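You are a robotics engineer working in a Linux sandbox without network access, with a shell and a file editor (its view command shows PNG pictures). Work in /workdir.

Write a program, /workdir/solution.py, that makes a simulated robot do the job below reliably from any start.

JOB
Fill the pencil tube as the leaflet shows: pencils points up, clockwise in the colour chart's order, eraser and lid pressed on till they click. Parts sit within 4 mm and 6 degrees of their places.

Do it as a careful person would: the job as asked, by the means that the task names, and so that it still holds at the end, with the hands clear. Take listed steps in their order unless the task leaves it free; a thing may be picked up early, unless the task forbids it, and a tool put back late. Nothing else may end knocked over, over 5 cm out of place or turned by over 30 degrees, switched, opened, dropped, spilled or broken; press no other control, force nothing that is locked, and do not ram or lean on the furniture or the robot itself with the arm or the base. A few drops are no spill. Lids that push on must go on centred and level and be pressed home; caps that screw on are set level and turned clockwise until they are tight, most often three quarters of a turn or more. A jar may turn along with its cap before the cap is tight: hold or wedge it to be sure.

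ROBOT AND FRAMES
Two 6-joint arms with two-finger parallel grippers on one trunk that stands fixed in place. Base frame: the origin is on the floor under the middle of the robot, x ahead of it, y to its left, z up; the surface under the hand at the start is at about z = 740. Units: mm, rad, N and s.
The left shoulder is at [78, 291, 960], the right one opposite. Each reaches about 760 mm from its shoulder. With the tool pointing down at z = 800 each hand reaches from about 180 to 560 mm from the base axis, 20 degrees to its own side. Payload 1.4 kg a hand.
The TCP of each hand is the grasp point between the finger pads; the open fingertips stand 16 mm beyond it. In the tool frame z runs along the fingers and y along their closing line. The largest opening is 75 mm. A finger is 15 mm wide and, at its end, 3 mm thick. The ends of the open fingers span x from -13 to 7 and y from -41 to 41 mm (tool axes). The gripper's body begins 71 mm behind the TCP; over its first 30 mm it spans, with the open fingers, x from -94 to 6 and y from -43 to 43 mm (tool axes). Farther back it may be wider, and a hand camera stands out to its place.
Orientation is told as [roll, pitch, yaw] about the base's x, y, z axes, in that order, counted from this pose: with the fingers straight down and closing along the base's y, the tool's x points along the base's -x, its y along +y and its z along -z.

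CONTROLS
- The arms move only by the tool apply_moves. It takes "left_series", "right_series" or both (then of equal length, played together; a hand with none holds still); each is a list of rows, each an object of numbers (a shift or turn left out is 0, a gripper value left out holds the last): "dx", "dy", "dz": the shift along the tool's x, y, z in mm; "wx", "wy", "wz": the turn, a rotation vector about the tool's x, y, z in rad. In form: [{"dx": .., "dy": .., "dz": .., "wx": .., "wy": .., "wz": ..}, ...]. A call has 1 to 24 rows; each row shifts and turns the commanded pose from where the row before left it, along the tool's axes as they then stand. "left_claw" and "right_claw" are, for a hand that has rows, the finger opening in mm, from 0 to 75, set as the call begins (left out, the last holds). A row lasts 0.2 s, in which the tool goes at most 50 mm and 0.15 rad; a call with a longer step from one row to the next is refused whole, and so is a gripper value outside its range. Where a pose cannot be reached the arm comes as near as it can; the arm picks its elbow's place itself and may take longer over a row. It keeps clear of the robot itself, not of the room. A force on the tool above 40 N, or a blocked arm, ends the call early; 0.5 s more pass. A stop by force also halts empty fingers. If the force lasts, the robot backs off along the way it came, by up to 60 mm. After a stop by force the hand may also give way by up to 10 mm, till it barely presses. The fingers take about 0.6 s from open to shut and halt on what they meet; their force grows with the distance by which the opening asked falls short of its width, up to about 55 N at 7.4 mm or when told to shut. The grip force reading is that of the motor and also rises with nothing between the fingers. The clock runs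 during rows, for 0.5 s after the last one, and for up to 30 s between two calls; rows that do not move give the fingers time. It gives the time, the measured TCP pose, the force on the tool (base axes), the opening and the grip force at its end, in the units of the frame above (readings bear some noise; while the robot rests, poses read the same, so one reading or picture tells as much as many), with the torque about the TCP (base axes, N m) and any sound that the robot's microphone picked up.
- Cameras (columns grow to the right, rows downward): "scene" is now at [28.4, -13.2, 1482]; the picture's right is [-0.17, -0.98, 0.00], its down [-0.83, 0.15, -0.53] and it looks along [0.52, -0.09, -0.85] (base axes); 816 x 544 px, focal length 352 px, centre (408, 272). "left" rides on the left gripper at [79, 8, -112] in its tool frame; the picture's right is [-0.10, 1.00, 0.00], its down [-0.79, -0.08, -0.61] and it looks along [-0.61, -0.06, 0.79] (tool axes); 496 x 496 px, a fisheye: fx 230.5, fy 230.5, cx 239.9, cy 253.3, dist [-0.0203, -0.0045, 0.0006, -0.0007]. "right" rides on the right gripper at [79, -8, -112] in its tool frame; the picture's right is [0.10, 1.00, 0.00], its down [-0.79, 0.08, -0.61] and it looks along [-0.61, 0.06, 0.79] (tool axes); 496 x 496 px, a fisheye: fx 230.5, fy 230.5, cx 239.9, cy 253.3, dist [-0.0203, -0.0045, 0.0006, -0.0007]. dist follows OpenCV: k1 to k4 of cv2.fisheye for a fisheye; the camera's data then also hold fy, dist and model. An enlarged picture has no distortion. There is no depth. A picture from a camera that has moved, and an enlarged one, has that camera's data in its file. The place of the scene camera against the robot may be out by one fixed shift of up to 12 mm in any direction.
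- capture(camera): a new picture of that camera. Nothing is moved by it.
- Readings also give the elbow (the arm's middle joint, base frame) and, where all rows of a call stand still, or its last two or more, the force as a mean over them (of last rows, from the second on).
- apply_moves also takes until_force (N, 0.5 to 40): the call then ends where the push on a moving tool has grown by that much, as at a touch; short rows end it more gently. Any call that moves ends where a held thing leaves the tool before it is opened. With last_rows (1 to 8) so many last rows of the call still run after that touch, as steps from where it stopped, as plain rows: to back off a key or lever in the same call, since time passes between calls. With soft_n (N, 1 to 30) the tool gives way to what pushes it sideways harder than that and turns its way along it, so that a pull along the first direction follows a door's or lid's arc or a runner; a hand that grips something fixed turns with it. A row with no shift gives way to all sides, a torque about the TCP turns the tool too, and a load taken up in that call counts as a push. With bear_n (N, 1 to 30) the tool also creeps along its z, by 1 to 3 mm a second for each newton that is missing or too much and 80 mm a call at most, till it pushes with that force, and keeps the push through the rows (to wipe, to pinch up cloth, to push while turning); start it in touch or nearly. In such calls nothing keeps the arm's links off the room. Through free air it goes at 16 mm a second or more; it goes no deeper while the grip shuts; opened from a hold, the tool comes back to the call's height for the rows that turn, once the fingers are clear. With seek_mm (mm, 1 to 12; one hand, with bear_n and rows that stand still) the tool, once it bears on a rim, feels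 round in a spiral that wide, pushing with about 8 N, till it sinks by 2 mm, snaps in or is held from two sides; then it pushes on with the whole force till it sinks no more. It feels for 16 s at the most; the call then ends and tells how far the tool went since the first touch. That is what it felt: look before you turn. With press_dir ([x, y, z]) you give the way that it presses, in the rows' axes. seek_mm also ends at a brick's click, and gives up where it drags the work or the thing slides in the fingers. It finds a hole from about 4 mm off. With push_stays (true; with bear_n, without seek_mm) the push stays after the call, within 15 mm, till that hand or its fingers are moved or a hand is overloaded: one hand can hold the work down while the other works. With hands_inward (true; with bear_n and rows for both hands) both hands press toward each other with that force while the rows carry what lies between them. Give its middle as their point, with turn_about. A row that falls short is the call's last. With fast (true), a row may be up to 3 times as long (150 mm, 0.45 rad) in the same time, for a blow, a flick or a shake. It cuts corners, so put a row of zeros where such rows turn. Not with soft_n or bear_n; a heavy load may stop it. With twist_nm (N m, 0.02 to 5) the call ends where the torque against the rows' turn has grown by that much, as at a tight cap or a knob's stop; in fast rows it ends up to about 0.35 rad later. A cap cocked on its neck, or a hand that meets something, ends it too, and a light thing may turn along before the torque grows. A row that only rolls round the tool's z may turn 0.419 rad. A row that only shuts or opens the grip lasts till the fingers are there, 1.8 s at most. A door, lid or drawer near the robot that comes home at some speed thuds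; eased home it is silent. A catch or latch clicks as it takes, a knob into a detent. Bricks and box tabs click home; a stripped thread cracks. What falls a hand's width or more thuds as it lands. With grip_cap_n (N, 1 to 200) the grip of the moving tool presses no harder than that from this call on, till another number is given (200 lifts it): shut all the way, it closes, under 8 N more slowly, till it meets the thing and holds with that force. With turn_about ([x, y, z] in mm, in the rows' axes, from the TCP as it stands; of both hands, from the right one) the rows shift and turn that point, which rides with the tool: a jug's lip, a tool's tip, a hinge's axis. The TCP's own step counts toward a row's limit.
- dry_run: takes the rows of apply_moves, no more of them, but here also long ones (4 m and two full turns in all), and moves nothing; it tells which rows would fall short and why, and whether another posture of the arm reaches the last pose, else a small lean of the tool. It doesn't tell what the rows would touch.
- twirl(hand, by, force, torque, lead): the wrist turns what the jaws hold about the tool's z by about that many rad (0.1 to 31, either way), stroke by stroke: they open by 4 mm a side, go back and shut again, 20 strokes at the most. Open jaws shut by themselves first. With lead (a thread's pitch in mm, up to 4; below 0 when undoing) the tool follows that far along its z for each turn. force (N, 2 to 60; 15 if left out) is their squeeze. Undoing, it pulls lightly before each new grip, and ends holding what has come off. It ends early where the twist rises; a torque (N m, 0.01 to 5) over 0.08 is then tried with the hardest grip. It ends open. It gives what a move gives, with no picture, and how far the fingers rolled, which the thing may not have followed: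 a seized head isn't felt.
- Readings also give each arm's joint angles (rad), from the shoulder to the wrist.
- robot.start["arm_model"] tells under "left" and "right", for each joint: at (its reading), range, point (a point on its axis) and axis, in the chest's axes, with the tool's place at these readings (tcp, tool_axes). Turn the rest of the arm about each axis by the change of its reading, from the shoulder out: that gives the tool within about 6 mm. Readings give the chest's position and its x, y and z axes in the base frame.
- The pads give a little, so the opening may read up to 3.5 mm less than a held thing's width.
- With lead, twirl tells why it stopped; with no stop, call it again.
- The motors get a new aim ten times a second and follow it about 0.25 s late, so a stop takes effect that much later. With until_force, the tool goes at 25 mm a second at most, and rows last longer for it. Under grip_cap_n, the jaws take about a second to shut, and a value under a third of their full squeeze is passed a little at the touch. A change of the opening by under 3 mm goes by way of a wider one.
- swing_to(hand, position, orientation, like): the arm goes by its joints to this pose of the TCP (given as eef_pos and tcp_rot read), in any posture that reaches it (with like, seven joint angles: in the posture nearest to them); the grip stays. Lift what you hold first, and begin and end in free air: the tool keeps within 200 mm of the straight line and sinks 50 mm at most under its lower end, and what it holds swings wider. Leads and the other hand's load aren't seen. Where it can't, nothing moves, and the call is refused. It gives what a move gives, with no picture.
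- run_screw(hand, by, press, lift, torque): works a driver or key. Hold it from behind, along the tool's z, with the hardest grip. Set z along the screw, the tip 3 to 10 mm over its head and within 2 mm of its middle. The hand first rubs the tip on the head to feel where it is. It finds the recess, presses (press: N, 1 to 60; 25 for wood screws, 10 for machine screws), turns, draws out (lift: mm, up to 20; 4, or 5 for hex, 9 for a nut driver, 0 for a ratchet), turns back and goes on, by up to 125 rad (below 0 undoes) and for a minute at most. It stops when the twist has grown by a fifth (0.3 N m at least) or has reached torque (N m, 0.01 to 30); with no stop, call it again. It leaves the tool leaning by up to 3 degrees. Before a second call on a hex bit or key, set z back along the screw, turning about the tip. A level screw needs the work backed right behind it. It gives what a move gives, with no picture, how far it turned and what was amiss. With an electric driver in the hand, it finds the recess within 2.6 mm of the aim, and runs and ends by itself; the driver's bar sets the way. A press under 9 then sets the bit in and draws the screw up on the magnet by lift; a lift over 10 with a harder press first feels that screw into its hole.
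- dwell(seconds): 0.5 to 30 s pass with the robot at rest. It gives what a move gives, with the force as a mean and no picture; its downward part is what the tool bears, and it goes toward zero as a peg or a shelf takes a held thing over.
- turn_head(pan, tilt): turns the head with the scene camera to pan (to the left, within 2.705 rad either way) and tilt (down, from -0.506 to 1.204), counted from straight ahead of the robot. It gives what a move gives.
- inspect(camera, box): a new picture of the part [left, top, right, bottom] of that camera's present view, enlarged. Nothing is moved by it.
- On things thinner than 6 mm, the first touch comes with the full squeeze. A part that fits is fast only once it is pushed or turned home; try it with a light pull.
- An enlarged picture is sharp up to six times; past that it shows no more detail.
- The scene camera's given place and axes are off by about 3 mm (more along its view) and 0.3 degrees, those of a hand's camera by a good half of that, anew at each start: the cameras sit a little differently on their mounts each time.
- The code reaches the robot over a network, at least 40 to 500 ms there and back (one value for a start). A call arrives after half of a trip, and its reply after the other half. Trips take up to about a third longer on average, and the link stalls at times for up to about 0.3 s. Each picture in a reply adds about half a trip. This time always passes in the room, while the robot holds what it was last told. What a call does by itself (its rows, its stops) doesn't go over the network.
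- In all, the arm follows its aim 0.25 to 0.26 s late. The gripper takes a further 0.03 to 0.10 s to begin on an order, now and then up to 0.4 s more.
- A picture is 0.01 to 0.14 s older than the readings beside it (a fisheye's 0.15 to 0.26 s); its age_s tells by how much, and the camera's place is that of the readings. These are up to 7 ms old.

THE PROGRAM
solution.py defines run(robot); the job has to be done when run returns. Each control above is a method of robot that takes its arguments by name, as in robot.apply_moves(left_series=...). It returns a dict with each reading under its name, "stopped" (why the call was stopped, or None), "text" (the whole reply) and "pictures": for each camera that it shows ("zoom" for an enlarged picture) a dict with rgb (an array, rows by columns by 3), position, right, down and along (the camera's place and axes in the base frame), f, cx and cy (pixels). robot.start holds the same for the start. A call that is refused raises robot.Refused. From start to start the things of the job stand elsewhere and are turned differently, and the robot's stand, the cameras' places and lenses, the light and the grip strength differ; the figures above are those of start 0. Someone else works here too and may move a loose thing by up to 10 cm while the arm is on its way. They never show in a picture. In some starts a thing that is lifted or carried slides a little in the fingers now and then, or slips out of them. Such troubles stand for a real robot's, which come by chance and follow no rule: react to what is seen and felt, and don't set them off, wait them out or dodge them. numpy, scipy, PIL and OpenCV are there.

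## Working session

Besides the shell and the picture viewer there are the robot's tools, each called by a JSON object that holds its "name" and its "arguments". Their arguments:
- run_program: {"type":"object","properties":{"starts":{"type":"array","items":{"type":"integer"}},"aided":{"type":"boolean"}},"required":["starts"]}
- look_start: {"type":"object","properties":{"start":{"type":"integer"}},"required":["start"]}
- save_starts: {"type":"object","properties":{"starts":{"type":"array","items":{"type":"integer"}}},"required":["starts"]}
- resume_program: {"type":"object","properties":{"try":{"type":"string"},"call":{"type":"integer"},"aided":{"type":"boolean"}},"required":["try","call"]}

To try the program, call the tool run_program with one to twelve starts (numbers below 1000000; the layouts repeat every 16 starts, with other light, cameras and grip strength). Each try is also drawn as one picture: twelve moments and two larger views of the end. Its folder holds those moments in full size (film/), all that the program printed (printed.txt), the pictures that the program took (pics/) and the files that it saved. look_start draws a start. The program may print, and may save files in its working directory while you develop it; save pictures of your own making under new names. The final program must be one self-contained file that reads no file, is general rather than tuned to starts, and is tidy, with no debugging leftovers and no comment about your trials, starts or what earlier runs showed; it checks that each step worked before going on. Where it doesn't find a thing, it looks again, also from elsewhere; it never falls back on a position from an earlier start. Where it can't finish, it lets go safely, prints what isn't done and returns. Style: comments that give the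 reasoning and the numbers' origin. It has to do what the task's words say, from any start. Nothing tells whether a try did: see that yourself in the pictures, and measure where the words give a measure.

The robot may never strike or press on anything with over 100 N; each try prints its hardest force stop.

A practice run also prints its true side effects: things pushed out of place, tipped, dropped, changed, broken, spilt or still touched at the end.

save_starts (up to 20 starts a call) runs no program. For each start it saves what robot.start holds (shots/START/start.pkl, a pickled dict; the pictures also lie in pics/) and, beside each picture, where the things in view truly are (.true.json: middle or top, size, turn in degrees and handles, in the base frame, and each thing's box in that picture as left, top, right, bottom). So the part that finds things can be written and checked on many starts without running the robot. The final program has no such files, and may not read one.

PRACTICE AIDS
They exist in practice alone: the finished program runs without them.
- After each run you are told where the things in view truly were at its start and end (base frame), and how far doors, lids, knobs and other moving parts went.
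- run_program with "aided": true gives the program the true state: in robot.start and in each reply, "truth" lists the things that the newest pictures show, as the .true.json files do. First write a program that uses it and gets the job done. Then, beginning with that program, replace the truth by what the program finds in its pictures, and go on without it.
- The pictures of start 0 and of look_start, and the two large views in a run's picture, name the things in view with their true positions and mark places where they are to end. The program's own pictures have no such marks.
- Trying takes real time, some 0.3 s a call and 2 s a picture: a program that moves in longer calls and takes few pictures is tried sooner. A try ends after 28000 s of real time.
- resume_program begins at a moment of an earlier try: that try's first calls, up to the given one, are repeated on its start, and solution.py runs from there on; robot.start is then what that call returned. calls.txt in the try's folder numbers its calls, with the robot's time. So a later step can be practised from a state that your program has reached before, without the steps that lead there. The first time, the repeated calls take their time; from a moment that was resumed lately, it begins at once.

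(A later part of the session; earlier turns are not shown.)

```bash
cd /workdir/dev; cat parts/5_rig.py parts/6_find.py
```

```text
# ------------------------------------------------------------------ moving and looking

# The share of an outline found on edges: true fits give 0.6 to 0.95, false ones less.
GOOD_FIT, SURE_FIT = 0.5, 0.6
# By how much a joint that is moved misses its goal (rad); the first one has backlash too.
STEER_SCATTER = np.array([0.0030, 0.0012, 0.0016, 0.0012, 0.0012, 0.0012])
JOINT_SETS = np.array(list(itertools.product((0, 1), repeat=6)))


def allowance(within, turn=0.12):
    """The miss that may be left: sideways, in height, in lean and in turn about the upright."""
    lean = min(0.012 * within, turn)
    return np.array([within, within, max(within, 2), lean, lean, turn])


class Rig:
    """The robot's controls, kept in step with the estimate."""

    def __init__(self, robot):
        self.robot = robot
        self.arms = {side: Arm(side, robot.start) for side in ("left", "right")}
        self.views = {name: Picture(name, data) for name, data in robot.start["pictures"].items()}
        self.world = World(self.arms, self.views)
        self.mounts = {side: [] for side in self.arms}  # how cameras' and tools' readings differ
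        self.clicks = 0

    def tool(self, arm):
        return self.world.pose(arm.side + " tool")

    def listen(self, reply):
        heard = str(reply.get("heard"))
        self.clicks += "snap" in heard or "click" in heard
        return reply

    def note(self, reply):
        """Take in the readings of a reply."""
        self.listen(reply)
        for arm in self.arms.values():
            before = arm.q
            arm.read(reply)
            self.world.travelled(arm, arm.q - before)

    def play(self, arm, aims, still=1, **options):
        """Take an arm's aim through joint angles, a row each. False if it was cut short."""
        rows = arm.rows_through(aims) + [{}] * still
        if len(aims):
            arm.aim, arm.parked = aims[-1], False
        for first in range(0, len(rows), 24):
            reply = self.robot.apply_moves(**{arm.side + "_series": rows[first:first + 24]}, **options)
            self.note(reply)
            if reply["stopped"] or any("out of reach" in key for key in reply):
                arm.aim = arm.q.copy()  # the robot then commands the pose that it has got to
                return False
        return True

    def drive(self, arm, waypoints, stride, moved=np.ones(6), extra=np.zeros(6), **options):
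        """Move the joints through waypoints, each aim leading its joint by friction and lag."""
        path, here = [], arm.q
        for waypoint in waypoints:
            path += between(here, waypoint, stride)
            here = waypoint
        steps = np.diff([arm.q, *path, path[-1]], axis=0)
        way = np.where(abs(steps[-2]) > 1e-6, np.sign(steps[-2]), 0) * moved
        # A joint that is to stay gets its aim eased toward the middle of its friction.
        middle = (arm.slack[1] - arm.slack[-1]) / 2
        rest = middle + 0.6 * np.clip(arm.aim - arm.q - middle - extra, -FRICTION, FRICTION)
        leads = np.where(way != 0, arm.ahead(steps[:-1]), rest) + extra + WRIST_LEAD * steps[1:]
        aims = []
        for aim in np.clip(path + leads, LOWER + 0.005, UPPER - 0.005):
            aims += between(aims[-1] if aims else arm.aim, aim, 49, 0.149)
        arm.last_way = np.where(way != 0, way, arm.last_way)
        return self.play(arm, aims, **options)

    def travel(self, arm, goal, **options):
        """Go to joint angles through free air, drawing the hand up and back where that is needed."""
        obstacles = self.world.obstacles(arm)
        ends = [self.world.clearance(arm, q, obstacles) for q in (arm.q, goal)]
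        best, best_gap = None, -np.inf
        for lifts in sorted(itertools.product((0, 0.15, 0.35, 0.6), repeat=2), key=sum):
            # Leaning the upper arm back lifts the hand; the wrist takes back most of the tilt.
            vias = [np.clip(q + lift * np.array([0, -1, 0, 0.6, 0, 0]), LOWER + 0.05, UPPER - 0.05)
                    for q, lift in zip((arm.q, goal), lifts) if lift]
            route = [arm.q, *vias, goal]
            path = [q for a, b in zip(route, route[1:]) for q in between(a, b, 30)]
            # 35 mm cover the lag and the cut corners; next to the ends their own gap must do.
            wanted = [min(35, ends[0] + 4 * k, ends[1] + 4 * (len(path) - 1 - k)) for k in range(len(path))]
            gap = min(self.world.clearance(arm, q, obstacles) - want for q, want in zip(path, wanted))
            if gap > best_gap:
                best, best_gap = route[1:], gap
            if gap > -1:
                break
        if best_gap < -25 or not self.drive(arm, best, 42, still=3, **options):
            raise Setback(f"the {arm.side} arm found no free way")

    def park(self, arm, swing=0.9):
        """Fold an arm away to its own side, where it hides nothing."""
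        goal = np.array([swing * arm.outward, -0.35, 1.95, 0.8, 0, 0])
        if abs(goal - arm.q).max() > 0.15:
            self.travel(arm, goal)
        arm.parked = True

    def relax(self, arm):
        """Bring the aims back to within the joints' friction, so that the hand pushes no more."""
        self.drive(arm, [arm.q], 10, np.zeros(6))

    def miss(self, arm, goal, point, q=None):
        """What a point of the tool and the tool's turn lack of a goal pose, in the base's axes."""
        tool = self.world.links(arm, q)[-1]
        return np.concatenate([carry(goal, point) - carry(tool, point), twist_of(goal @ inverse(tool))[3:]])

    def steer(self, arm, goal, point, allowed, stride, push=None):
        """One step toward a goal pose, weighing the miss at a point of the tool by what is allowed.

        Every joint that moves adds its own scatter, so the step uses just the set of joints that
        promises the least miss. In touch with something, push (N) leans the aims downward as well.
        """
        motions = self.world.joint_motions(arm, carry(self.tool(arm), point))
        scaled, miss = motions / allowed[:, None], self.miss(arm, goal, point) / allowed
        solvers = np.linalg.pinv(scaled * JOINT_SETS[:, None, :])
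        steps = solvers @ miss
        scatter = STEER_SCATTER * np.where(steps * arm.last_way > 0, 1, 1.5) * JOINT_SETS
        cost = ((miss - steps @ scaled.T) ** 2).sum(1) + (scatter ** 2 * (scaled ** 2).sum(0)).sum(1)
        choice = 1 + np.argmin(cost[1:])
        step = steps[choice]
        step = step + solvers[choice] @ (self.miss(arm, goal, point, arm.q + step) / allowed)
        step = (step - np.clip(0.15 * step, -0.002, 0.002)) * JOINT_SETS[choice]  # short needs no turning back
        if room_left(arm.q + step) < 0:
            raise Setback(f"the {arm.side} arm is at the end of its reach")
        extra = -(push or 0) * motions[2] / 1000 / STIFFNESS
        if not self.drive(arm, [arm.q + step], stride, JOINT_SETS[choice], extra, still=int(abs(step).max() > 0.004)):
            raise Setback(f"the {arm.side} hand was stopped")
        if push is None:
            arm.learn(step)

    def glide(self, arm, goal, point, within, turn=0.12, stride=14, leg=45):
        """Steer along a straight line, leg by leg, until the point is within so many mm."""
        allowed, tries = allowance(within, turn), 6
        while tries > 0:
            miss = self.miss(arm, goal, point)
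            if max(np.linalg.norm((miss / allowed)[:2]), abs(miss / allowed)[2:].max()) < 1:
                return
            share = 1 / np.ceil(np.linalg.norm(miss[:3]) / leg + 1e-9)
            tries -= 1 if share == 1 else 0.2
            self.steer(arm, shifted(goal, (share - 1) * miss[:3]), point, allowed, stride)
        if np.linalg.norm(self.miss(arm, goal, point)[:3]) > 2 * within + 3:
            raise Setback(f"the {arm.side} hand was held up")

    def claw(self, arm, opening, squeeze=200):
        """Set the fingers and give them time; told to shut, they hold with squeeze newtons."""
        arm.opening = opening
        self.play(arm, [], still=5 if opening == 0 else 2, grip_cap_n=squeeze, **{arm.side + "_claw": opening})

    def picture(self, camera, points, margin):
        """A new picture, enlarged so that it holds these points even if they are margin mm off."""
        return self.enlarged(camera, self.box(self.views[camera], carry(inverse(self.world.pose(camera)), points), margin))

    def enlarged(self, camera, box):
        """A new picture of a box of the view, or of the whole view if there is no box."""
        if box is None:
            data = self.listen(self.robot.capture(camera=camera))["pictures"][camera]
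        else:
            data = self.listen(self.robot.inspect(camera=camera, box=[int(v) for v in box]))["pictures"]["zoom"]
        picture = Picture(camera, data, self.views[camera].wood)
        if camera == "scene":
            self.world.offset[camera] = picture.pose
        else:  # the picture's pose is a newer reading of the arm than the last reply
            arm, mounts = self.arms[camera], self.mounts[camera]
            seat = inverse(arm.shoulder) @ picture.pose
            mounts.append(twist_of(inverse(chain(arm.q)[-1] @ self.world.offset[camera]) @ seat))
            arm.q = joints_for(seat @ inverse(self.world.offset[camera] @ from_twist(np.median(mounts, axis=0))))
        return picture

    @staticmethod
    def box(view, points, margin):
        """The part of a view to enlarge for points (camera's axes) that may be margin mm off."""
        points = points[view.shows(points)]
        if not len(points):
            return None
        pixels = view.project(points)
        pad = 3 + margin * view.focal / np.linalg.norm(points, axis=1).min()
        low, high = pixels.min(0) - pad, pixels.max(0) + pad
        least = view.size / 6 if view.fisheye is None else 50  # past six times nothing is gained
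        half = np.minimum(np.maximum(high - low, least), view.size) / 2
        middle = np.clip((low + high) / 2, half, view.size - half)
        # A fisheye's box is enlarged only if its corners lie within 63 degrees (247 pixels).
        for _ in range(12):
            if view.fisheye is None or np.linalg.norm(abs(middle - view.centre) + half) < 247:
                return [*(middle - half), *(middle + half)]
            middle, half = middle - unit(middle - view.centre), half - half / half.max()
        return None

    def look(self, camera, names, focus=None):
        """Measure parts in one picture. Per part: True if seen, False if not there, None if hidden."""
        world = self.world
        if focus is None:
            focus = np.vstack([carry(world.pose(name), SHAPES[name].skin) for name in names])
        margin = 2.5 * np.sqrt(np.diag(world.doubt(names[0], camera)[0])[:3].max())
        picture, seen = self.picture(camera, focus, margin), {}
        for name in names:
            world.loosen(name, FIT_FLOOR / 2)  # the same view again is no fresh evidence
            fit = world.fit(picture, name)
            seen[name] = fit and bool(fit.quality > GOOD_FIT)
            if seen[name]:
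                world.accept(fit)
        return seen


# ------------------------------------------------------------------ finding parts

RACK = 761.4  # height of a pencil's axis in the tray's racks

# A place where a part may be: the poses to try there, how far off they may be, who saw it.
Guess = namedtuple("Guess", "score place poses deviations camera")


def standing_guesses(world, picture, name):
    """The best-scoring upright place of a part in each cell of the table that a picture shows."""
    back, hidden = inverse(world.pose(picture.camera)), world.blinds(picture.camera)
    shape, cell = SHAPES[name], 80
    # The holder stands on the table, which fixes all heights; the rest may be 6 mm up, in a tray.
    lift = 0 if name == "holder" else 3
    for middle in table_grid(cell) + Z * lift:
        pose = back @ frame(middle)
        if not picture.shows(pose[:3, 3], -40):
            continue
        step = max(2.5 * np.linalg.norm(pose[:3, 3]) / picture.focal, 2.0)  # 2.5 pixels
        steps = np.arange(-cell / 2, cell / 2 + step, step)
        twists = np.zeros((len(steps) ** 2, 6))
        twists[:, :2] = list(itertools.product(steps, steps))
        colour, spots = shape.paints[0]
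        twists = twists[picture.like(colour, carry(pose, twists[:, None, :3] + spots)).mean(1) > 0.15]
        if not len(twists):
            continue
        eye = inverse(pose)[:3, 3]
        outline = shape.outline(eye)
        keep = ~shape.hides(outline.points, eye, -0.5) & ~outline.spins.any(1)
        scores = Template(picture, pose, Outline(*(a[keep] for a in outline)), shape.paints).scores(twists, 1)
        place = middle + twists[scores.argmax(), :3]
        if not hidden(place[None] + Z * shape.height / 2, name)[0]:
            turns = np.radians((0, 12, 24)) if shape.marks else [0]  # the holes repeat every 36 degrees
            yield Guess(scores.max(), place, [frame(place, Z * turn) for turn in turns],
                        spread((6, 6, max(lift, 0.3)), (0.003, 0.003, 0.1)), picture.camera)


def pencil_guesses(world, picture, name, racked):
    """Where a picture shows a bar of a pencil's colour and length, in the racks or anywhere."""
    back = inverse(world.pose(picture.camera))

    def like(points):
        return picture.like(name, carry(back, points))

    spots = table_grid(3) + Z * (RACK - TABLE if racked else 10)
    spots = spots[picture.shows(carry(back, spots))]
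    spots = spots[like(spots) > 0.15]
    # Only thin things count: the colour must fade 8 mm off on two opposite sides.
    sides = np.array([like(spots + off) for off in circle(8, 0, 8)])
    thin = like(spots) - np.maximum(sides[:4], sides[4:]).min(0)
    spots = spots[np.argsort(-thin)[:300]]
    ways = circle(1, 0, 180)[:90]
    runs = np.linspace(-74, 74, 12)[:, None] * ways[:, None]
    bars, aside = spots[:, None, None] + runs, 9 * np.cross(Z, ways)[:, None]
    scores = (like(bars) - np.maximum(like(bars + aside), like(bars - aside))).mean(-1)
    deviations = spread((0.5, 4, 8), (0.03, 0.004, 0.02)) if racked else spread((9, 7, 10), (0.04, 0.08, 0.02))
    for k in np.argsort(-scores.max(1))[:40]:
        way = ways[scores[k].argmax()]
        poses = [along(spots[k] - 78 * axis, axis, np.cross(Z, axis)) for axis in (way, -way)]
        yield Guess(scores[k].max(), spots[k], poses, deviations, picture.camera)


def best_apart(guesses, distance, count):
    """The best few guesses, no two of them near each other."""
    chosen = []
    for guess in sorted(guesses, key=lambda guess: -guess.score):
        if all(np.linalg.norm(guess.place - other.place) > distance for other in chosen):
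            chosen.append(guess)
    return chosen[:count]


class Finder:
    """Searches the whole table for parts whose place is not known."""

    def __init__(self, rig):
        self.rig, self.world = rig, rig.world

    def survey(self):
        """The reachable table from the scene camera, in overlapping enlarged tiles."""
        view = self.rig.views["scene"]
        spots = np.vstack([table_grid(20) + Z * z for z in (0, 120)])
        spots = carry(inverse(self.world.pose("scene")), spots)
        pixels = view.project(spots[view.shows(spots)])
        tile, low = view.size / 2.5, pixels.min(0)
        high = np.maximum(pixels.max(0) - tile, low)
        counts = np.ceil((high - low) / (tile - 90)).astype(int) + 1  # 90 pixels hold a pencil
        for corner in itertools.product(*map(np.linspace, low, high, counts)):
            yield self.rig.enlarged("scene", [*corner, *(corner + tile)])

    def find(self, names, pictures, racked=False):
        """Look for parts in pictures, and try the likeliest places until the outline fits at one."""
        guesses = {name: [] for name in names}
        for name in names:
            self.world.forget(name)
        for picture in pictures:
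            for name in names:
                guesses[name] += (pencil_guesses(self.world, picture, name, racked) if name in PENCILS
                                  else standing_guesses(self.world, picture, name))
        return all([any(self.confirm(name, guess) for guess in best_apart(guesses[name], 16, 4))
                    for name in names])

    def confirm(self, name, guess):
        """Keep the one of a guess's poses that fits an enlarged picture best, if it fits well."""
        world, fits = self.world, []
        picture = self.rig.picture(guess.camera, carry(guess.poses[0], SHAPES[name].skin), 20)
        for pose in guess.poses:
            world.attach(name, None, pose, guess.deviations)
            fits.append(world.fit(picture, name))
        qualities = [fit.quality if fit else 0 for fit in fits]
        best = int(np.argmax(qualities))
        if qualities[best] < SURE_FIT:
            world.forget(name)
            return False
        world.attach(name, None, guess.poses[best], guess.deviations)
        world.accept(fits[best])
        return True

    def search(self, name):
        """Find a part: from the head, and then with each free hand's camera from three places."""
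        rig = self.rig
        if self.find([name], self.survey()):
            return
        for arm in rig.arms.values():
            if arm.holds:
                continue
            for swing in (0.35, -0.15, -0.65):
                # The hand is then 300 mm over the table, and its camera looks ahead and down.
                rig.travel(arm, np.array([swing * arm.outward, 0.25, 1.45, 1.44, 0, 0]))
                if self.find([name], [rig.enlarged(arm.side, None)]):
                    return rig.park(arm)
            rig.park(arm)
        raise Setback(f"the {name} is nowhere to be seen")

    def locate(self, name):
        """Measure a loose part where it was, and search for it if it is no longer there."""
        if self.world.knows(name):
            self.world.loosen(name, spread((1, 1, 0), 0), frame(self.world.pose(name)[:3, 3]))
            if self.rig.look("scene", [name])[name] is not False:
                return
        self.search(name)
```

```bash
cd /workdir/dev; cat parts/7_job.py
```

```text
# ------------------------------------------------------------------ the job

# base: what a part goes on; seat: the height of its foot there; mouth: the height at which it
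# enters; grip: the height of the pads on it; width: its width there; opening: of the fingers
# around it; squeeze and press: newtons for holding it and, at the most, for pressing it home.
Part = namedtuple("Part", "base seat mouth grip width opening squeeze press")
PARTS = {"tube": Part("holder", 9.6, 30, 50, 57, 75, 12, 0),
         "insert": Part("tube", 3.6, 88, 95, 12, 32, 25, 0),
         "eraser": Part("insert", 104, 112, 15, 17, 40, 40, 24),
         **dict.fromkeys(PENCILS, Part("insert", 2.8, 79.8, 150, 7, 19, 20, 0)),
         "lid": Part("tube", 68.5, 88, 108, 58.6, 75, 25, 24)}  # in the leaflet's order
Plan = namedtuple("Plan", "arm grip tilt taking fitting")
POINTS = 178  # the height of the pencils' points in the insert
# Where a pencil changes hands (given by the left hand): here all joints have 0.8 rad to spare.
HANDOVER = np.array([460.0, -17, 1000]), unit(np.array([0.113, -0.782, 0.614]))
PAD = np.array([-3.0, 0, 5])  # the middle of the pads in the tool's axes
# How far a part may shift and turn between the pads, in the tool's axes, as it is taken or carried.
SETTLING = spread((1.5, 0.4, 1.5), (0.012, 0.03, 0.012))
SLIP = spread((1.5, 0.1, 1.5), (0.004, 0.03, 0.004))
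# How far the tube and the insert can be nudged within their play.
NUDGE = spread((0.4, 0.4, 0.2), (0.005, 0.005, 0.03))


def gripping(point, heading, tilt):
    """The tool's pose with the middle of its pads at a point."""
    return hand_pose(point, heading, tilt) @ frame(-PAD)


def above_table(grip):
    """A grip, raised if need be so that the fingertips just meet the table."""
    return shifted(grip, Z * max(TABLE - carry(grip, FINGERS[1].skin)[:, 2].min(), 0))


def stands(pose):
    return pose[2, 2] > 0.7


def grip_at(name, pose, tilt, way):
    """The grip on a part at a pose. way is the heading if it stands; if it lies, +1 leans the
    fingers toward its top and -1 toward its foot. 50 mm up, a pencil is between the racks."""
    if stands(pose):
        return gripping(carry(pose, Z * PARTS[name].grip), way, tilt)
    return above_table(gripping(carry(pose, Z * 50), bearing(way * pose[:3, 2]), tilt))


def backed(pose, distance):
    """A tool pose drawn back between the planes of its pads, a little steeper than the fingers."""
    return pose @ frame(-distance * (Z + 0.25 * X))


class Job:
    """The leaflet's steps, each with its checks."""

    def __init__(self, robot):
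        self.rig = Rig(robot)
        self.world, self.arms = self.rig.world, list(self.rig.arms.values())
        self.finder = Finder(self.rig)
        self.first_hole = 0

    def other(self, arm):
        return self.arms[arm is self.arms[0]]

    # -- where things go

    def mouth(self, name):
        """Where a part's foot enters its base, in the base's axes."""
        if name in PENCILS:
            return HOLES[(self.first_hole - PENCILS.index(name)) % 10]
        return Z * PARTS[name].mouth

    def seat(self, name):
        return self.mouth(name) + Z * (PARTS[name].seat - PARTS[name].mouth)

    def foot(self, name):
        """A part's foot as seen from its mouth."""
        return self.world.relative(name, PARTS[name].base)[:3, 3] - self.mouth(name)

    def entered(self, name):
        foot = self.foot(name)
        return foot[2] < 1 and np.hypot(*foot[:2]) < 3.5

    def is_home(self, name):
        """Within 2.5 mm and 4 degrees of its seat, which leaves the task's bounds a margin."""
        pose = self.world.relative(name, PARTS[name].base)
        return np.linalg.norm(pose[:3, 3] - self.seat(name)) < 2.5 and pose[2, 2] > np.cos(np.radians(4))

    def clear_height(self, name):
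        """How far above its mouth a part's foot clears all that stands in the tube."""
        return 25 + (POINTS + 4 - PARTS[name].mouth if name in (*PENCILS, "lid") else 0)

    def over(self, arm, height, heading):
        """The tool's pose that holds its part upright, with the foot at a height above its mouth."""
        name = arm.holds
        foot = self.world.pose(PARTS[name].base) @ frame(self.mouth(name) + Z * height)
        tool = self.world.relative(arm.side + " tool", name)
        return foot @ frame(turn=Z * (heading + np.pi / 2 - bearing((foot @ tool)[:3, 1]))) @ tool

    def on_load(self, arm, height=0):
        """The point of the held part's axis at a height above its foot, in the tool's axes."""
        return carry(self.world.relative(arm.holds, arm.side + " tool"), Z * height)

    def hold(self, arm):
        """Height of the pads on the held part, and the tool's tilt when that stands upright."""
        tool = self.world.relative(arm.side + " tool", arm.holds)
        return carry(tool, PAD)[2], np.arctan2(-tool[2, 0], -tool[2, 2])

    # -- planning

    def reach(self, arm, pose):
        q = self.world.joints(arm, pose)
        if room_left(q) < 0.02:
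            raise Setback(f"the {arm.side} arm cannot reach that far")
        return q

    def ease(self, arm, poses, opening, ignore):
        """Up to 1: how much room an arm has at these poses, in its joints and among the parts."""
        joints = [self.world.joints(arm, pose) for pose in poses]
        if any(q is None for q in joints):
            return -1
        # An elbow at 0.55 rad is only 6 mm from full stretch, which the arm's error may use up.
        room = min(min(room_left(q), q[2] - 0.55) for q in joints)
        if room < 0.08:
            return -1
        obstacles = self.world.obstacles(arm, ignore)
        gap = min(self.world.clearance(arm, q, obstacles, opening, coarse=False) for q in joints)
        return min(room / 0.35, gap / 20, 1)

    def best_heading(self, arm, point, tilt, rise, opening, ignore, liked):
        """The roomiest heading for a grip at a point, the nearer to the liked one the better."""
        def merit(heading):
            grip = gripping(point, heading, tilt)
            poses = [grip, backed(grip, 60), shifted(grip, Z * rise)]
            return self.ease(arm, poses, opening, ignore) - 0.25 * abs(wrap(heading - liked))
        headings = bearing(point - arm.shoulder[:3, 3]) + np.linspace(-0.9, 0.9, 13)
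        return max((merit(heading), heading) for heading in headings)

    def fitting_heading(self, arm, name, tilt):
        """From which side to fit a part: best across the scene camera's view, for two views."""
        part = PARTS[name]
        base = carry(self.world.pose(part.base), self.mouth(name) * [1, 1, 0])
        liked = bearing(base - self.world.pose("scene")[:3, 3]) - arm.outward * 1.1
        low = POINTS + 18 if name in PENCILS else part.seat + part.grip
        high = part.mouth + part.grip + self.clear_height(name)
        return self.best_heading(arm, base + Z * low, tilt, high - low, part.opening,
                                 [name, part.base, *PENCILS], liked)

    def picking_heading(self, arm, name, tilt):
        point = carry(self.world.pose(name), Z * PARTS[name].grip)
        return self.best_heading(arm, point, tilt, 40, PARTS[name].opening, [name, PARTS[name].base],
                                 bearing(point - arm.shoulder[:3, 3]))

    def fitting_tilt(self, arm, name):
        """The merit and the tilt of the grip that suits the fitting best."""
        return max((self.fitting_heading(arm, name, tilt)[0] - 0.5 * abs(tilt - 0.8), tilt)
                   for tilt in (0.8, 0.95, 1.1, 1.25))

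    def grip_on(self, name, tilt, way):
        """The grip on a part where it is now."""
        return grip_at(name, self.world.pose(name), tilt, way)

    def ease_at(self, arm, name, grip):
        ignore = PENCILS if name in PENCILS else [name]
        return self.ease(arm, [grip, backed(grip, 65)], PARTS[name].opening, ignore)

    def plans(self, name):
        """The ways to take a loose part: arm, grip, and the merits of taking and of fitting it."""
        for arm in self.arms:
            if stands(self.world.pose(name)):
                for tilt in (0.45, 0.6, 0.75, 0.9, 1.05, 1.2):
                    merit, heading = self.picking_heading(arm, name, tilt)
                    yield Plan(arm, partial(self.grip_on, name, tilt, heading), tilt,
                               merit, self.fitting_heading(arm, name, tilt)[0])
            else:  # a pencil has to change hands, as no wrist can both take it and stand it up
                fitting = {1: self.fitting_tilt(self.other(arm), name)[0], -1: -1}
                for tilt, way in itertools.product((0, 0.2, 0.45, 0.6, 0.75), (1, -1)):
                    grip = partial(self.grip_on, name, tilt, way)
                    yield Plan(arm, grip, tilt, self.ease_at(arm, name, grip()), fitting[way])

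    def bare_place(self, arm, taker):
        """The tool's pose for putting its load on bare wood, best where taker can take it well."""
        name, world = arm.holds, self.world
        held, tilt = world.relative(name, arm.side + " tool"), self.hold(arm)[1]
        if name in PENCILS:
            tilt -= np.sign(tilt) * np.pi / 2
        picture, back, options = self.rig.enlarged("scene", None), inverse(world.pose("scene")), []
        for spot, heading in itertools.product(table_grid(40), np.linspace(-2, 2, 11)):
            grip = gripping(spot, heading, tilt)
            skin = carry(grip @ held, SHAPES[name].skin)
            grip = above_table(shifted(grip, Z * (TABLE - skin[:, 2].min())))
            around = (skin[::3, None] * [1, 1, 0] + circle(35, TABLE, 6)).reshape(-1, 3)
            if np.percentile(picture.like("wood", carry(back, around)), 2) < 0.25:
                continue
            placing = self.ease_at(arm, name, grip)
            if placing > 0:
                way = 1 if name in PENCILS else bearing(spot - taker.shoulder[:3, 3])
                taking = self.ease_at(taker, name, grip_at(name, grip @ held, 0.6, way))
                options.append((min(placing, taking) - abs(spot[1]) / 2000 - abs(heading) / 20, grip))
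        if not options:
            raise Setback(f"there is no room to put the {name} down")
        return max(options, key=lambda option: option[0])[1]

    # -- measuring

    def see(self, camera, name):
        if not self.rig.look(camera, [name])[name]:
            raise Setback(f"the {camera} camera does not show the {name} where it was")

    def see_load(self, arm):
        """Measure how the held part sits in the fingers now; it may have slid on the way."""
        for widening in (2, 6):
            self.world.loosen(arm.holds, widening * SLIP, self.rig.tool(arm))
            if self.rig.look(arm.side, [arm.holds])[arm.holds]:
                return
        raise Setback(f"the {arm.holds} is not seen in the hand")

    def gauge(self, arm, cameras, slip):
        """Measure the held part together with its base; gives the foot's place from the mouth."""
        name, world = arm.holds, self.world
        base = PARTS[name].base
        world.loosen(name, slip * SLIP, self.rig.tool(arm))
        others = [base] if base == "holder" else [base, world.parent[base]]
        skin, sunk = SHAPES[name].skin, max(-self.foot(name)[2], 0)
        rim = circle(40, 30, 12) if base == "holder" else circle(29, 76, 12)
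        focus = np.vstack([carry(world.pose(name), skin[(skin[:, 2] > sunk - 10) & (skin[:, 2] < sunk + 45)]),
                           carry(world.pose(base), rim)])
        seen = []
        for camera in [*cameras, *{"scene", arm.side} - {*cameras}]:
            if camera in cameras or not any(view[other] for view in seen for other in others):
                seen.append(self.rig.look(camera, [name, *others], focus))
        if not any(view[other] for view in seen for other in others):
            raise Setback(f"the {base} is not where it was")
        if not any(view[name] for view in seen):
            self.see_load(arm)
        return self.foot(name)

    # -- single actions

    def take(self, arm, name, grip, opening):
        """Close in on a part and grip it. grip() gives the tool's pose from the newest estimate."""
        rig, world, part = self.rig, self.world, PARTS[name]
        turn = 0.025 if name in PENCILS else 0.12  # the pads must lie along a pencil
        unsure = np.sqrt(np.trace(world.doubt(name, arm.side)[0][:3, :3])) > 8
        arm.opening = opening
        rig.travel(arm, self.reach(arm, backed(grip(), 110 if unsure else 65)), **{arm.side + "_claw": opening})
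        for distance, within in ((60, 6), (24, 2.5), (0, 1.8))[0 if unsure else 1:]:
            self.see(arm.side, name)
            rig.glide(arm, backed(grip(), distance), PAD, within, turn)
        rig.look(arm.side, [name])  # the fingers may hide it by now
        rig.glide(arm, grip(), PAD, 2.2, turn)
        rig.claw(arm, 0, part.squeeze)
        if not -5 < arm.width - part.width < 2.5:
            raise Setback(f"the fingers shut to {arm.width:.0f} mm on the {name}")
        arm.holds = name
        pose, tool = world.pose(name), rig.tool(arm)
        at_pads = carry(pose, Z * carry(inverse(pose), carry(tool, PAD))[2])
        centred = shifted(pose, -tool[:3, 1] * carry(inverse(tool), at_pads)[1])
        world.attach(name, arm.side + " tool", centred, SETTLING, tool)

    def lift(self, arm, height):
        self.rig.glide(arm, shifted(self.rig.tool(arm), Z * height), PAD, 8)

    def back_off(self, arm, opening):
        """Open the fingers and draw them off what is between them."""
        arm.holds = None
        self.rig.claw(arm, opening)
        self.rig.glide(arm, backed(self.rig.tool(arm), 48), PAD, 8, stride=20, leg=25)

    def set_down(self, arm, taker):
        """Put the held part on the table, lowering it until the table bears it, and let go."""
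        rig, name = self.rig, arm.holds
        rig.park(arm)
        self.see_load(arm)
        grip = self.bare_place(arm, taker)
        rig.travel(arm, self.reach(arm, shifted(grip, 45 * Z)))
        rig.glide(arm, shifted(grip, 8 * Z), PAD, 2, 0.03, leg=20)
        for _ in range(5):
            height = rig.tool(arm)[2, 3]
            rig.steer(arm, shifted(grip, Z * (height - 4 - grip[2, 3])), PAD, allowance(1.5, 0.03), 4, 0.5)
            if height - rig.tool(arm)[2, 3] < 1.2:
                break
        rig.relax(arm)
        pose = self.world.pose(name)
        gap = carry(pose, SHAPES[name].skin)[:, 2].min() - TABLE
        self.world.attach(name, None, shifted(pose, -Z * gap), spread(4, 0.03))
        self.back_off(arm, PARTS[name].opening)
        rig.park(arm)

    def pick(self, name):
        """Take a loose part. If the hand that reaches it cannot go on, it first moves it nearer."""
        for _ in range(3):
            plans = list(self.plans(name))
            # A tilt of 0.6 rad keeps both the hand's camera off the table and the wrist low.
            plan = max(plans, key=lambda plan: min(plan.taking, plan.fitting) - 0.5 * abs(plan.tilt - 0.6))
            direct = min(plan.taking, plan.fitting) > -0.5
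            if not direct:
                plan = max(plans, key=lambda plan: plan.taking - 0.5 * abs(plan.tilt - 0.6))
            if plan.taking <= -0.5:
                break
            self.take(plan.arm, name, plan.grip, PARTS[name].opening)
            if not self.entered(name):
                self.lift(plan.arm, 35)
            if direct:
                return plan.arm
            fitter = max(self.arms, key=lambda arm: self.fitting_tilt(arm, name)[0])
            self.set_down(plan.arm, self.other(fitter) if name in PENCILS else fitter)
            self.finder.locate(name)
        raise Setback(f"no hand reaches both the {name} and the {PARTS[name].base}")

    def hand_over(self, giver):
        """Pass a pencil to the other hand, which takes it from above, next to its point."""
        rig, world, name = self.rig, self.world, giver.holds
        taker = self.other(giver)
        tilt = self.fitting_tilt(taker, name)[1]
        origin, axis = (v * [1, giver.outward, 1] for v in HANDOVER)
        held, options = world.relative(giver.side + " tool", name), []
        on_flats = bearing(held[:, 1]) - np.pi / 2  # the giver's pads have settled on two flats
        for spin in np.radians(np.arange(0, 360, 20)):
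            pose = along(origin, axis) @ frame(turn=Z * spin)
            for flat in on_flats + np.radians(np.arange(0, 360, 60)):
                grip = frame(turn=Z * flat) @ gripping(Z * PARTS[name].grip, 0, tilt)
                room = min(room_left(world.joints(arm, backed(pose @ tool, distance)))
                           for arm, tool in ((giver, held), (taker, grip)) for distance in (0, 65))
                options.append((room, pose @ held, grip))
        _, offer, grip = max(options, key=lambda option: option[0])
        rig.travel(giver, self.reach(giver, offer))
        self.see_load(giver)
        world.loosen(name, spread((0, 0, 3), 0))  # the giver's camera sees neither end well
        self.take(taker, name, lambda: world.pose(name) @ grip, 30)
        self.back_off(giver, 30)
        rig.park(giver)
        return taker

    def approach(self, arm, heading):
        """Carry the held part over its mouth and bring it down to just above that."""
        rig, top = self.rig, self.clear_height(arm.holds)
        rig.travel(arm, self.reach(arm, self.over(arm, top, heading)))
        self.see_load(arm)
        self.gauge(arm, ["scene"] if top > 30 else [arm.side], 0)
        if top > 30:  # down between the pencils, in short legs that stay within their gaps
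            rig.glide(arm, self.over(arm, top - 15, heading), self.on_load(arm), 1.5)
            if arm.holds == "lid":
                self.gauge(arm, [arm.side], 0.1)
            rig.glide(arm, self.over(arm, 14, heading), self.on_load(arm), 2.5, leg=24)
            self.gauge(arm, [arm.side], 0.1)
        rig.glide(arm, self.over(arm, 7, heading), self.on_load(arm), 1.5, leg=20)

    def sink(self, arm, heading):
        """Lower the held part into its mouth. False if it lands on the rim instead.

        A step that makes no way is followed by a shorter one with more push: aiming far below
        what bears the part would only drive the hand sideways.
        """
        rig, world, name = self.rig, self.world, arm.holds
        part = PARTS[name]
        # A pencil slides the rest of its way, as the fingers must stay above the others' points.
        end = (POINTS + 18 - self.hold(arm)[0] if name in PENCILS else part.seat) - part.mouth
        clicks, leg, push, unseen = rig.clicks, 4.0, 0, 0
        height = self.foot(name)[2]
        for _ in range(40):
            goal = self.over(arm, max(height - leg, end - 1), heading)
            rig.steer(arm, goal, self.on_load(arm, max(-height, 0)), allowance(0.6), 4, push)
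            gone = height - self.foot(name)[2]
            stalled, height, unseen = gone < min(0.3 * leg, 1), height - gone, unseen + gone
            if rig.clicks > clicks if part.press else height < end + 1.5:
                return True
            leg, push = (2, push + 2 + push / 3) if stalled else (min(1.6 * leg, 9), push * (gone < leg))
            if (stalled and push > 3) or unseen > 20:
                world.loosen(part.base, NUDGE)
                foot, unseen = self.gauge(arm, [arm.side], 0.5), 0
                height = foot[2]
                if rig.clicks > clicks:
                    return True
                if push > max(part.press, 9) or (height > -2 and np.hypot(*foot[:2]) > 1.5):
                    break
        return height < (end + 2 if part.press else max(end + 3, -15))

    def insert(self, arm, heading):
        """Line the held part up just above its mouth and sink it, afresh if it does not go in."""
        rig, name = self.rig, arm.holds
        for _ in range(5):
            if self.gauge(arm, [arm.side, "scene"], 0.3)[2] > 0:
                rig.glide(arm, self.over(arm, 2.5, heading), self.on_load(arm), 0.6, stride=4)
            if self.sink(arm, heading):
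                return
            rig.relax(arm)
            rig.glide(arm, self.over(arm, 5, heading), self.on_load(arm), 2, stride=5, leg=12)
        raise Setback(f"the {name} does not go home on the {PARTS[name].base}")

    def release(self, arm):
        """Let go of the held part and measure, from the hand and from the head, that it is home."""
        rig, world, name = self.rig, self.world, arm.holds
        base = PARTS[name].base
        rig.relax(arm)
        held = world.relative(name, base)
        drop = max(held[2, 3] - PARTS[name].seat, 0)
        world.attach(name, base, world.pose(base) @ frame(self.seat(name), Z * bearing(held[:, 0])),
                     spread((1, 1, 2 + min(drop, 4)), (0.015, 0.015, 0.1)))
        self.back_off(arm, PARTS[name].opening)
        for other in {base, world.parent[base]} - {None, "holder"}:
            world.loosen(other, NUDGE)
        seen = rig.look(arm.side, [name, base])[name]
        rig.park(arm)
        seen = rig.look("scene", [name, base])[name] or seen
        if not seen:  # it may have stuck where it was let go
            world.attach(name, base, world.pose(base) @ held, spread((1, 1, 3 + drop / 2), (0.03, 0.03, 0.1)))
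        if not (seen and self.is_home(name)):
            raise Setback(f"the {name} does not sit home")

    # -- the steps

    def fit(self, name):
        """Bring a part home from whatever state it is in."""
        arm = next((arm for arm in self.arms if arm.holds == name), None)
        if arm is None:
            self.finder.locate(name)
            if self.is_home(name):
                return
            arm = self.pick(name)
        if name in PENCILS and self.hold(arm)[0] < 100:
            arm = self.hand_over(arm)
        if self.entered(name):
            heading = bearing(self.rig.tool(arm)[:, 1]) - np.pi / 2
        else:
            heading = self.fitting_heading(arm, name, self.hold(arm)[1])[1]
            if name == PENCILS[0]:
                self.choose_first_hole(heading)
            self.approach(arm, heading)
        self.insert(arm, heading)
        self.release(arm)

    def choose_first_hole(self, heading):
        """The last holes, which are the hardest to see, are to face the head and the hand."""
        insert = self.world.pose("insert")
        to_head = unit(self.world.pose("scene")[:2, 3] - insert[:2, 3])
        open_side = bearing(to_head - [np.cos(heading), np.sin(heading)])
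        self.first_hole = round((open_side - bearing(insert[:, 0])) / (2 * np.pi / 10) - 0.5)

    def recover(self):
        """After a setback: feel what is still held, draw both hands away and find the holder."""
        for arm in sorted(self.arms, key=lambda arm: bool(arm.holds)):
            name = arm.holds
            if name:
                self.rig.claw(arm, 0, PARTS[name].squeeze)
                if arm.width < 0.4 * PARTS[name].width:
                    self.world.forget(name)
                    arm.holds = None
            if arm.parked:
                continue
            self.rig.relax(arm)
            if not arm.holds:
                self.back_off(arm, max(arm.opening, min(arm.width + 12, 75)))
            elif self.world.knows(PARTS[name].base) and np.hypot(*self.foot(name)[:2]) < 60:
                self.lift(arm, max(self.clear_height(name) - self.foot(name)[2], 1))
            self.rig.park(arm)
        self.finder.locate("holder")

    def persist(self, name):
        """Try a step several times; True once it has worked."""
        for attempt in range(6):
            try:
                if attempt or not self.world.knows("holder"):
                    self.recover()
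                self.fit(name)
                return True
            except Setback as setback:
                print(f"{name}: {setback}")
        return False

    def work(self):
        """Do all steps in their order; gives the parts that are not fitted."""
        for arm in self.arms:
            self.rig.park(arm)
        self.finder.find(list(SHAPES), self.finder.survey(), racked=True)
        left = list(itertools.dropwhile(self.persist, PARTS))
        if left:
            self.leave()
        return left

    def leave(self):
        """Give up safely: put down what is held and get the hands out of the way."""
        with suppress(Setback):
            self.recover()
        for arm in self.arms:
            with suppress(Setback):
                if arm.holds:
                    self.set_down(arm, arm)
            if arm.holds:
                self.rig.claw(arm, 75)


def run(robot):
    left = Job(robot).work()
    print("Not fitted: " + ", ".join(left) if left else "The pencil tube is filled and closed.")
```

```bash
cd /workdir/dev; cat h.py show.py ed.py; cat /workdir/solution.py; wc -l mock.py
```

```text
"""dev harness"""
import sys,os,time,pickle,json,traceback,zlib
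sys.path.insert(0,'/workdir/dev')
import sol
from sol import *
from t1 import draw
NAMES={'round stone holder':'holder','short card tube':'tube','ten-hole insert':'insert','round cap eraser':'eraser','tall clear lid':'lid',**{c+' drawing pencil':c for c in PENCILS}}
np.set_printoptions(precision=1,suppress=True,linewidth=220)
LIGHT=False
class Spy:
    def __init__(s,robot,n=0): s.r=robot;s.n=n;s.start=robot.start;s.Refused=robot.Refused;s.truth={};s.wall={}
    def __getattr__(s,k):
        if k.startswith('__'): raise AttributeError(k)
        def call(**a):
            t=time.time();r=getattr(s.r,k)(**a);s.wall[k]=s.wall.get(k,0)+np.array([time.time()-t,1]);s.n+=1;s.last=r
            for p in r.get('pictures',{}).values(): s.data=p
            if r.get('heard'): log(f'{s.n} HEARD',r['heard'],k)
            if r.get('stopped'): log(f'{s.n} STOPPED',r['stopped'])
            for t in r.get('truth') or []: s.truth[NAMES.get(t['name'],t['name'])]=t
            return r
        return call
def log(*a): print(*a,file=LOG)
def install(robot,n=0):
    global LOG,SPY
    LOG=open('log.txt','w',buffering=1);os.makedirs('L',exist_ok=True);SPY=spy=Spy(robot,n)
    def wrap_(cls,name,f):
        o=getattr(cls,name);setattr(cls,name,lambda s,*a,**k:f(o,s,*a,**k))
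    Q={}
    def fit(o,s,pic,name):
        f=o(s,pic,name);Q[name]=f;Q['pic']=pic;return f
    wrap_(World,'fit',fit)
    def enl(o,s,cam,box):
        p=o(s,cam,box);Q['w']=LIGHT or pickle.dumps(s.world);return p
    wrap_(Rig,'enlarged',enl)
    def save(s,cam,names):
        if LIGHT: return
        d=dict(spy.data);d['rgb']=cv2.imencode('.jpg',d['rgb'][:,:,::-1],[1,97])[1]
        open(f'L/{spy.n:04d}.pkl','wb').write(zlib.compress(pickle.dumps((cam,names,d,s.views[cam].wood,Q['w'],pickle.dumps(s.world))),1))
    def look(o,s,cam,names,*a,**k):
        t=time.process_time();r=o(s,cam,names,*a,**k);save(s,cam,names);w=s.world
        x=' '.join(f"{n}:"+(f"q{Q[n].quality:.2f}/{Q[n].count} d{np.linalg.norm(Q[n].twist[:3]):.1f}" if Q.get(n) else 'hid') for n in names[:4])
        n=names[0];b=PARTS[n].base if n!='holder' else None;e=''
        if w.knows(n) and w.parent[n] is not None and w.knows(b):
            T=w.relative(n,b);e=f'| {T[:3,3]} lean {(T[:2,2]*1e3).astype(int)} sd {np.sqrt(np.diag(w.doubt(n,b)[0])[:3])}'
        log(f'{spy.n} LOOK {cam} f{spy.data["f"]:.0f} {x} {e}');return r
    wrap_(Rig,'look',look)
    def conf(o,s,name,g):
        r=o(s,name,g);cam=g.camera;poses=g.poses;save(s.rig,cam,[name]);log(f'{spy.n} CONFIRM {name} {r} q{Q[name] and round(Q[name].quality,2)}',s.world.pose(name)[:3,3] if r else poses[0][:3,3]);return r
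    wrap_(Finder,'confirm',conf)
    def extra():
        r=spy.last;return (f" STOP {r['stopped']}" if r.get('stopped') else '')+''.join(f' [{k}: {v}]' for k,v in r.items() if not k.startswith(('left_','right_','chest','head','left joints','right joints')) and k not in('heard','stopped','text','time','pictures','truth'))
    def steer(o,s,arm,goal,point,allowed,stride,push=None):
        m=s.miss(arm,goal,point);f=lambda v,d=1:' '.join(f'{x:.{d}f}' for x in v)
        Q['push']=push
        try: o(s,arm,goal,point,allowed,stride,push)
        finally:
            Q['push']=None
            m2=s.miss(arm,goal,point)
            log(f'{spy.n}  s{arm.side[0]} {allowed[0]} {f(m[:3])} > {f(m2[:3])} r {f(m2[3:]*1e3,0)}',*([f"F {f(arm.force,0)} push {push:.0f} z {s.world.relative(arm.holds,PARTS[arm.holds].base)[2,3]:.1f}"] if push is not None else []),extra())
    wrap_(Rig,'steer',steer)
    def travel(o,s,arm,goal,**k):
        try: return o(s,arm,goal,**k)
        finally: log(f'{spy.n} TRAVEL {arm.side} t={spy.last.get("time")} to {s.tool(arm)[:3,3]} room {room_left(goal):.2f} w{arm.width:.1f}',extra())
    wrap_(Rig,'travel',travel)
    def claw(o,s,arm,*a,**k):
        o(s,arm,*a,**k);log(f'{spy.n} CLAW {arm.side} {a} w{arm.width} grip {spy.last[arm.side+"_gripper_force"]} F{arm.force}',extra())
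    wrap_(Rig,'claw',claw)
    for nm in('fit','take','approach','insert','sink','release','hand_over','recover','set_down'):
        def f(o,s,*a,nm=nm,**k):
            ck(s);log(f'{spy.n} == {nm}',*[x for x in a if isinstance(x,(str,float,int))]);return o(s,*a,**k)
        if hasattr(Job,nm): wrap_(Job,nm,f)
    JL=open('joints.jsonl','w',buffering=1)
    def play(o,s,arm,aims,*a,**k):
        q0,a0,n0=arm.q.copy(),arm.aim.copy(),spy.n;r=o(s,arm,aims,*a,**k);f=sys._getframe(3).f_code.co_name
        print(json.dumps(dict(n=spy.n,side=arm.side,by=f,holds=arm.holds,ok=r,rows=len(aims),push=None if Q.get('push') is None else float(Q['push']),**{k:np.round(v,5).tolist() for k,v in dict(q0=q0,a0=a0,q1=arm.q,a1=arm.aim,F=arm.force,up=arm.slack[1],dn=arm.slack[-1]).items()})),file=JL);return r
    wrap_(Rig,'play',play)
    sol.print=lambda *a:(log(spy.n,'PRINT',*a),print(spy.n,*a))
    return spy
def ck(job):
    if LIGHT: return
    r=job.rig.robot;job.rig.robot=None
    V={k:(v.rgb,dict(v.__dict__)) for k,v in job.rig.views.items()}
    for v in job.rig.views.values(): v.rgb=None
    open(f'L/ck{SPY.n:04d}.pkl','wb').write(zlib.compress(pickle.dumps(job),1));job.rig.robot=r
    for k,v in job.rig.views.items(): v.rgb=V[k][0]
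def restore(robot,run,n):
    spy=install(robot,n);job=pickle.loads(zlib.decompress(open(f'/workdir/runs/{run}/L/ck{n:04d}.pkl','rb').read()));job.rig.robot=spy;return job
from t1 import *
import sys,zlib,glob
def get(run,n):
    cam,names,d,wood,w0,w1=pickle.loads(zlib.decompress(open(glob.glob(f'/workdir/runs/{run}/L/{n:04d}.pkl')[0],'rb').read()))
    d['rgb']=cv2.imdecode(d['rgb'],1)[:,:,::-1];return cam,names,Picture(cam,d,wood),pickle.loads(w0),pickle.loads(w1)
if __name__=='__main__':
    ims=[];L=[]
    for a in sys.argv[1:]:
        if '_' in a: run=a.replace('_','_start');continue
        n=int(a.rstrip('r'));cam,names,pic,w0,w=get(run,n);im=draw(w,pic,[x for x in names if w.knows(x)],scale=2,robot=a[-1]=='r');L.append(f'{run} {n}')
        ims.append(im[:,(im.shape[1]-im.shape[0])//2:][:,:im.shape[0]])
    mont(ims,'/workdir/v/a.jpg',3 if len(ims)!=4 else 2,500 if len(ims)>4 else 600,L)
class F:
    def __init__(s,f): s.f='/workdir/dev/'+f; s.s=open(s.f).read()
    def sub(s,a,b,n=1):
        assert s.s.count(a)==n or (n==0 and a in s.s),(s.s.count(a),a); s.s=s.s.replace(a,b); open(s.f,'w').write(s.s)
    def cut(s,a,b,new):
        i=s.s.index(a);j=s.s.index(b,i) if b else len(s.s);s.s=s.s[:i]+new+s.s[j:]; open(s.f,'w').write(s.s)
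HEAD,ARM,SHP,PIC,WLD,RIG,FND,JOB=[F('parts/'+n+'.py') for n in '0_head 1_arm 2_shapes 3_picture 4_world 5_rig 6_find 7_job'.split()]
import sys
sys.path.insert(0,'/workdir/dev')
import h
from h import *
def run(robot):
    t0=time.time()
    try: sol.run(install(robot))
    except Exception: log(traceback.format_exc(limit=-3));print('CRASH')
    log('wall',time.time()-t0,h.SPY.wall,'cpu',time.process_time())
127 mock.py
```

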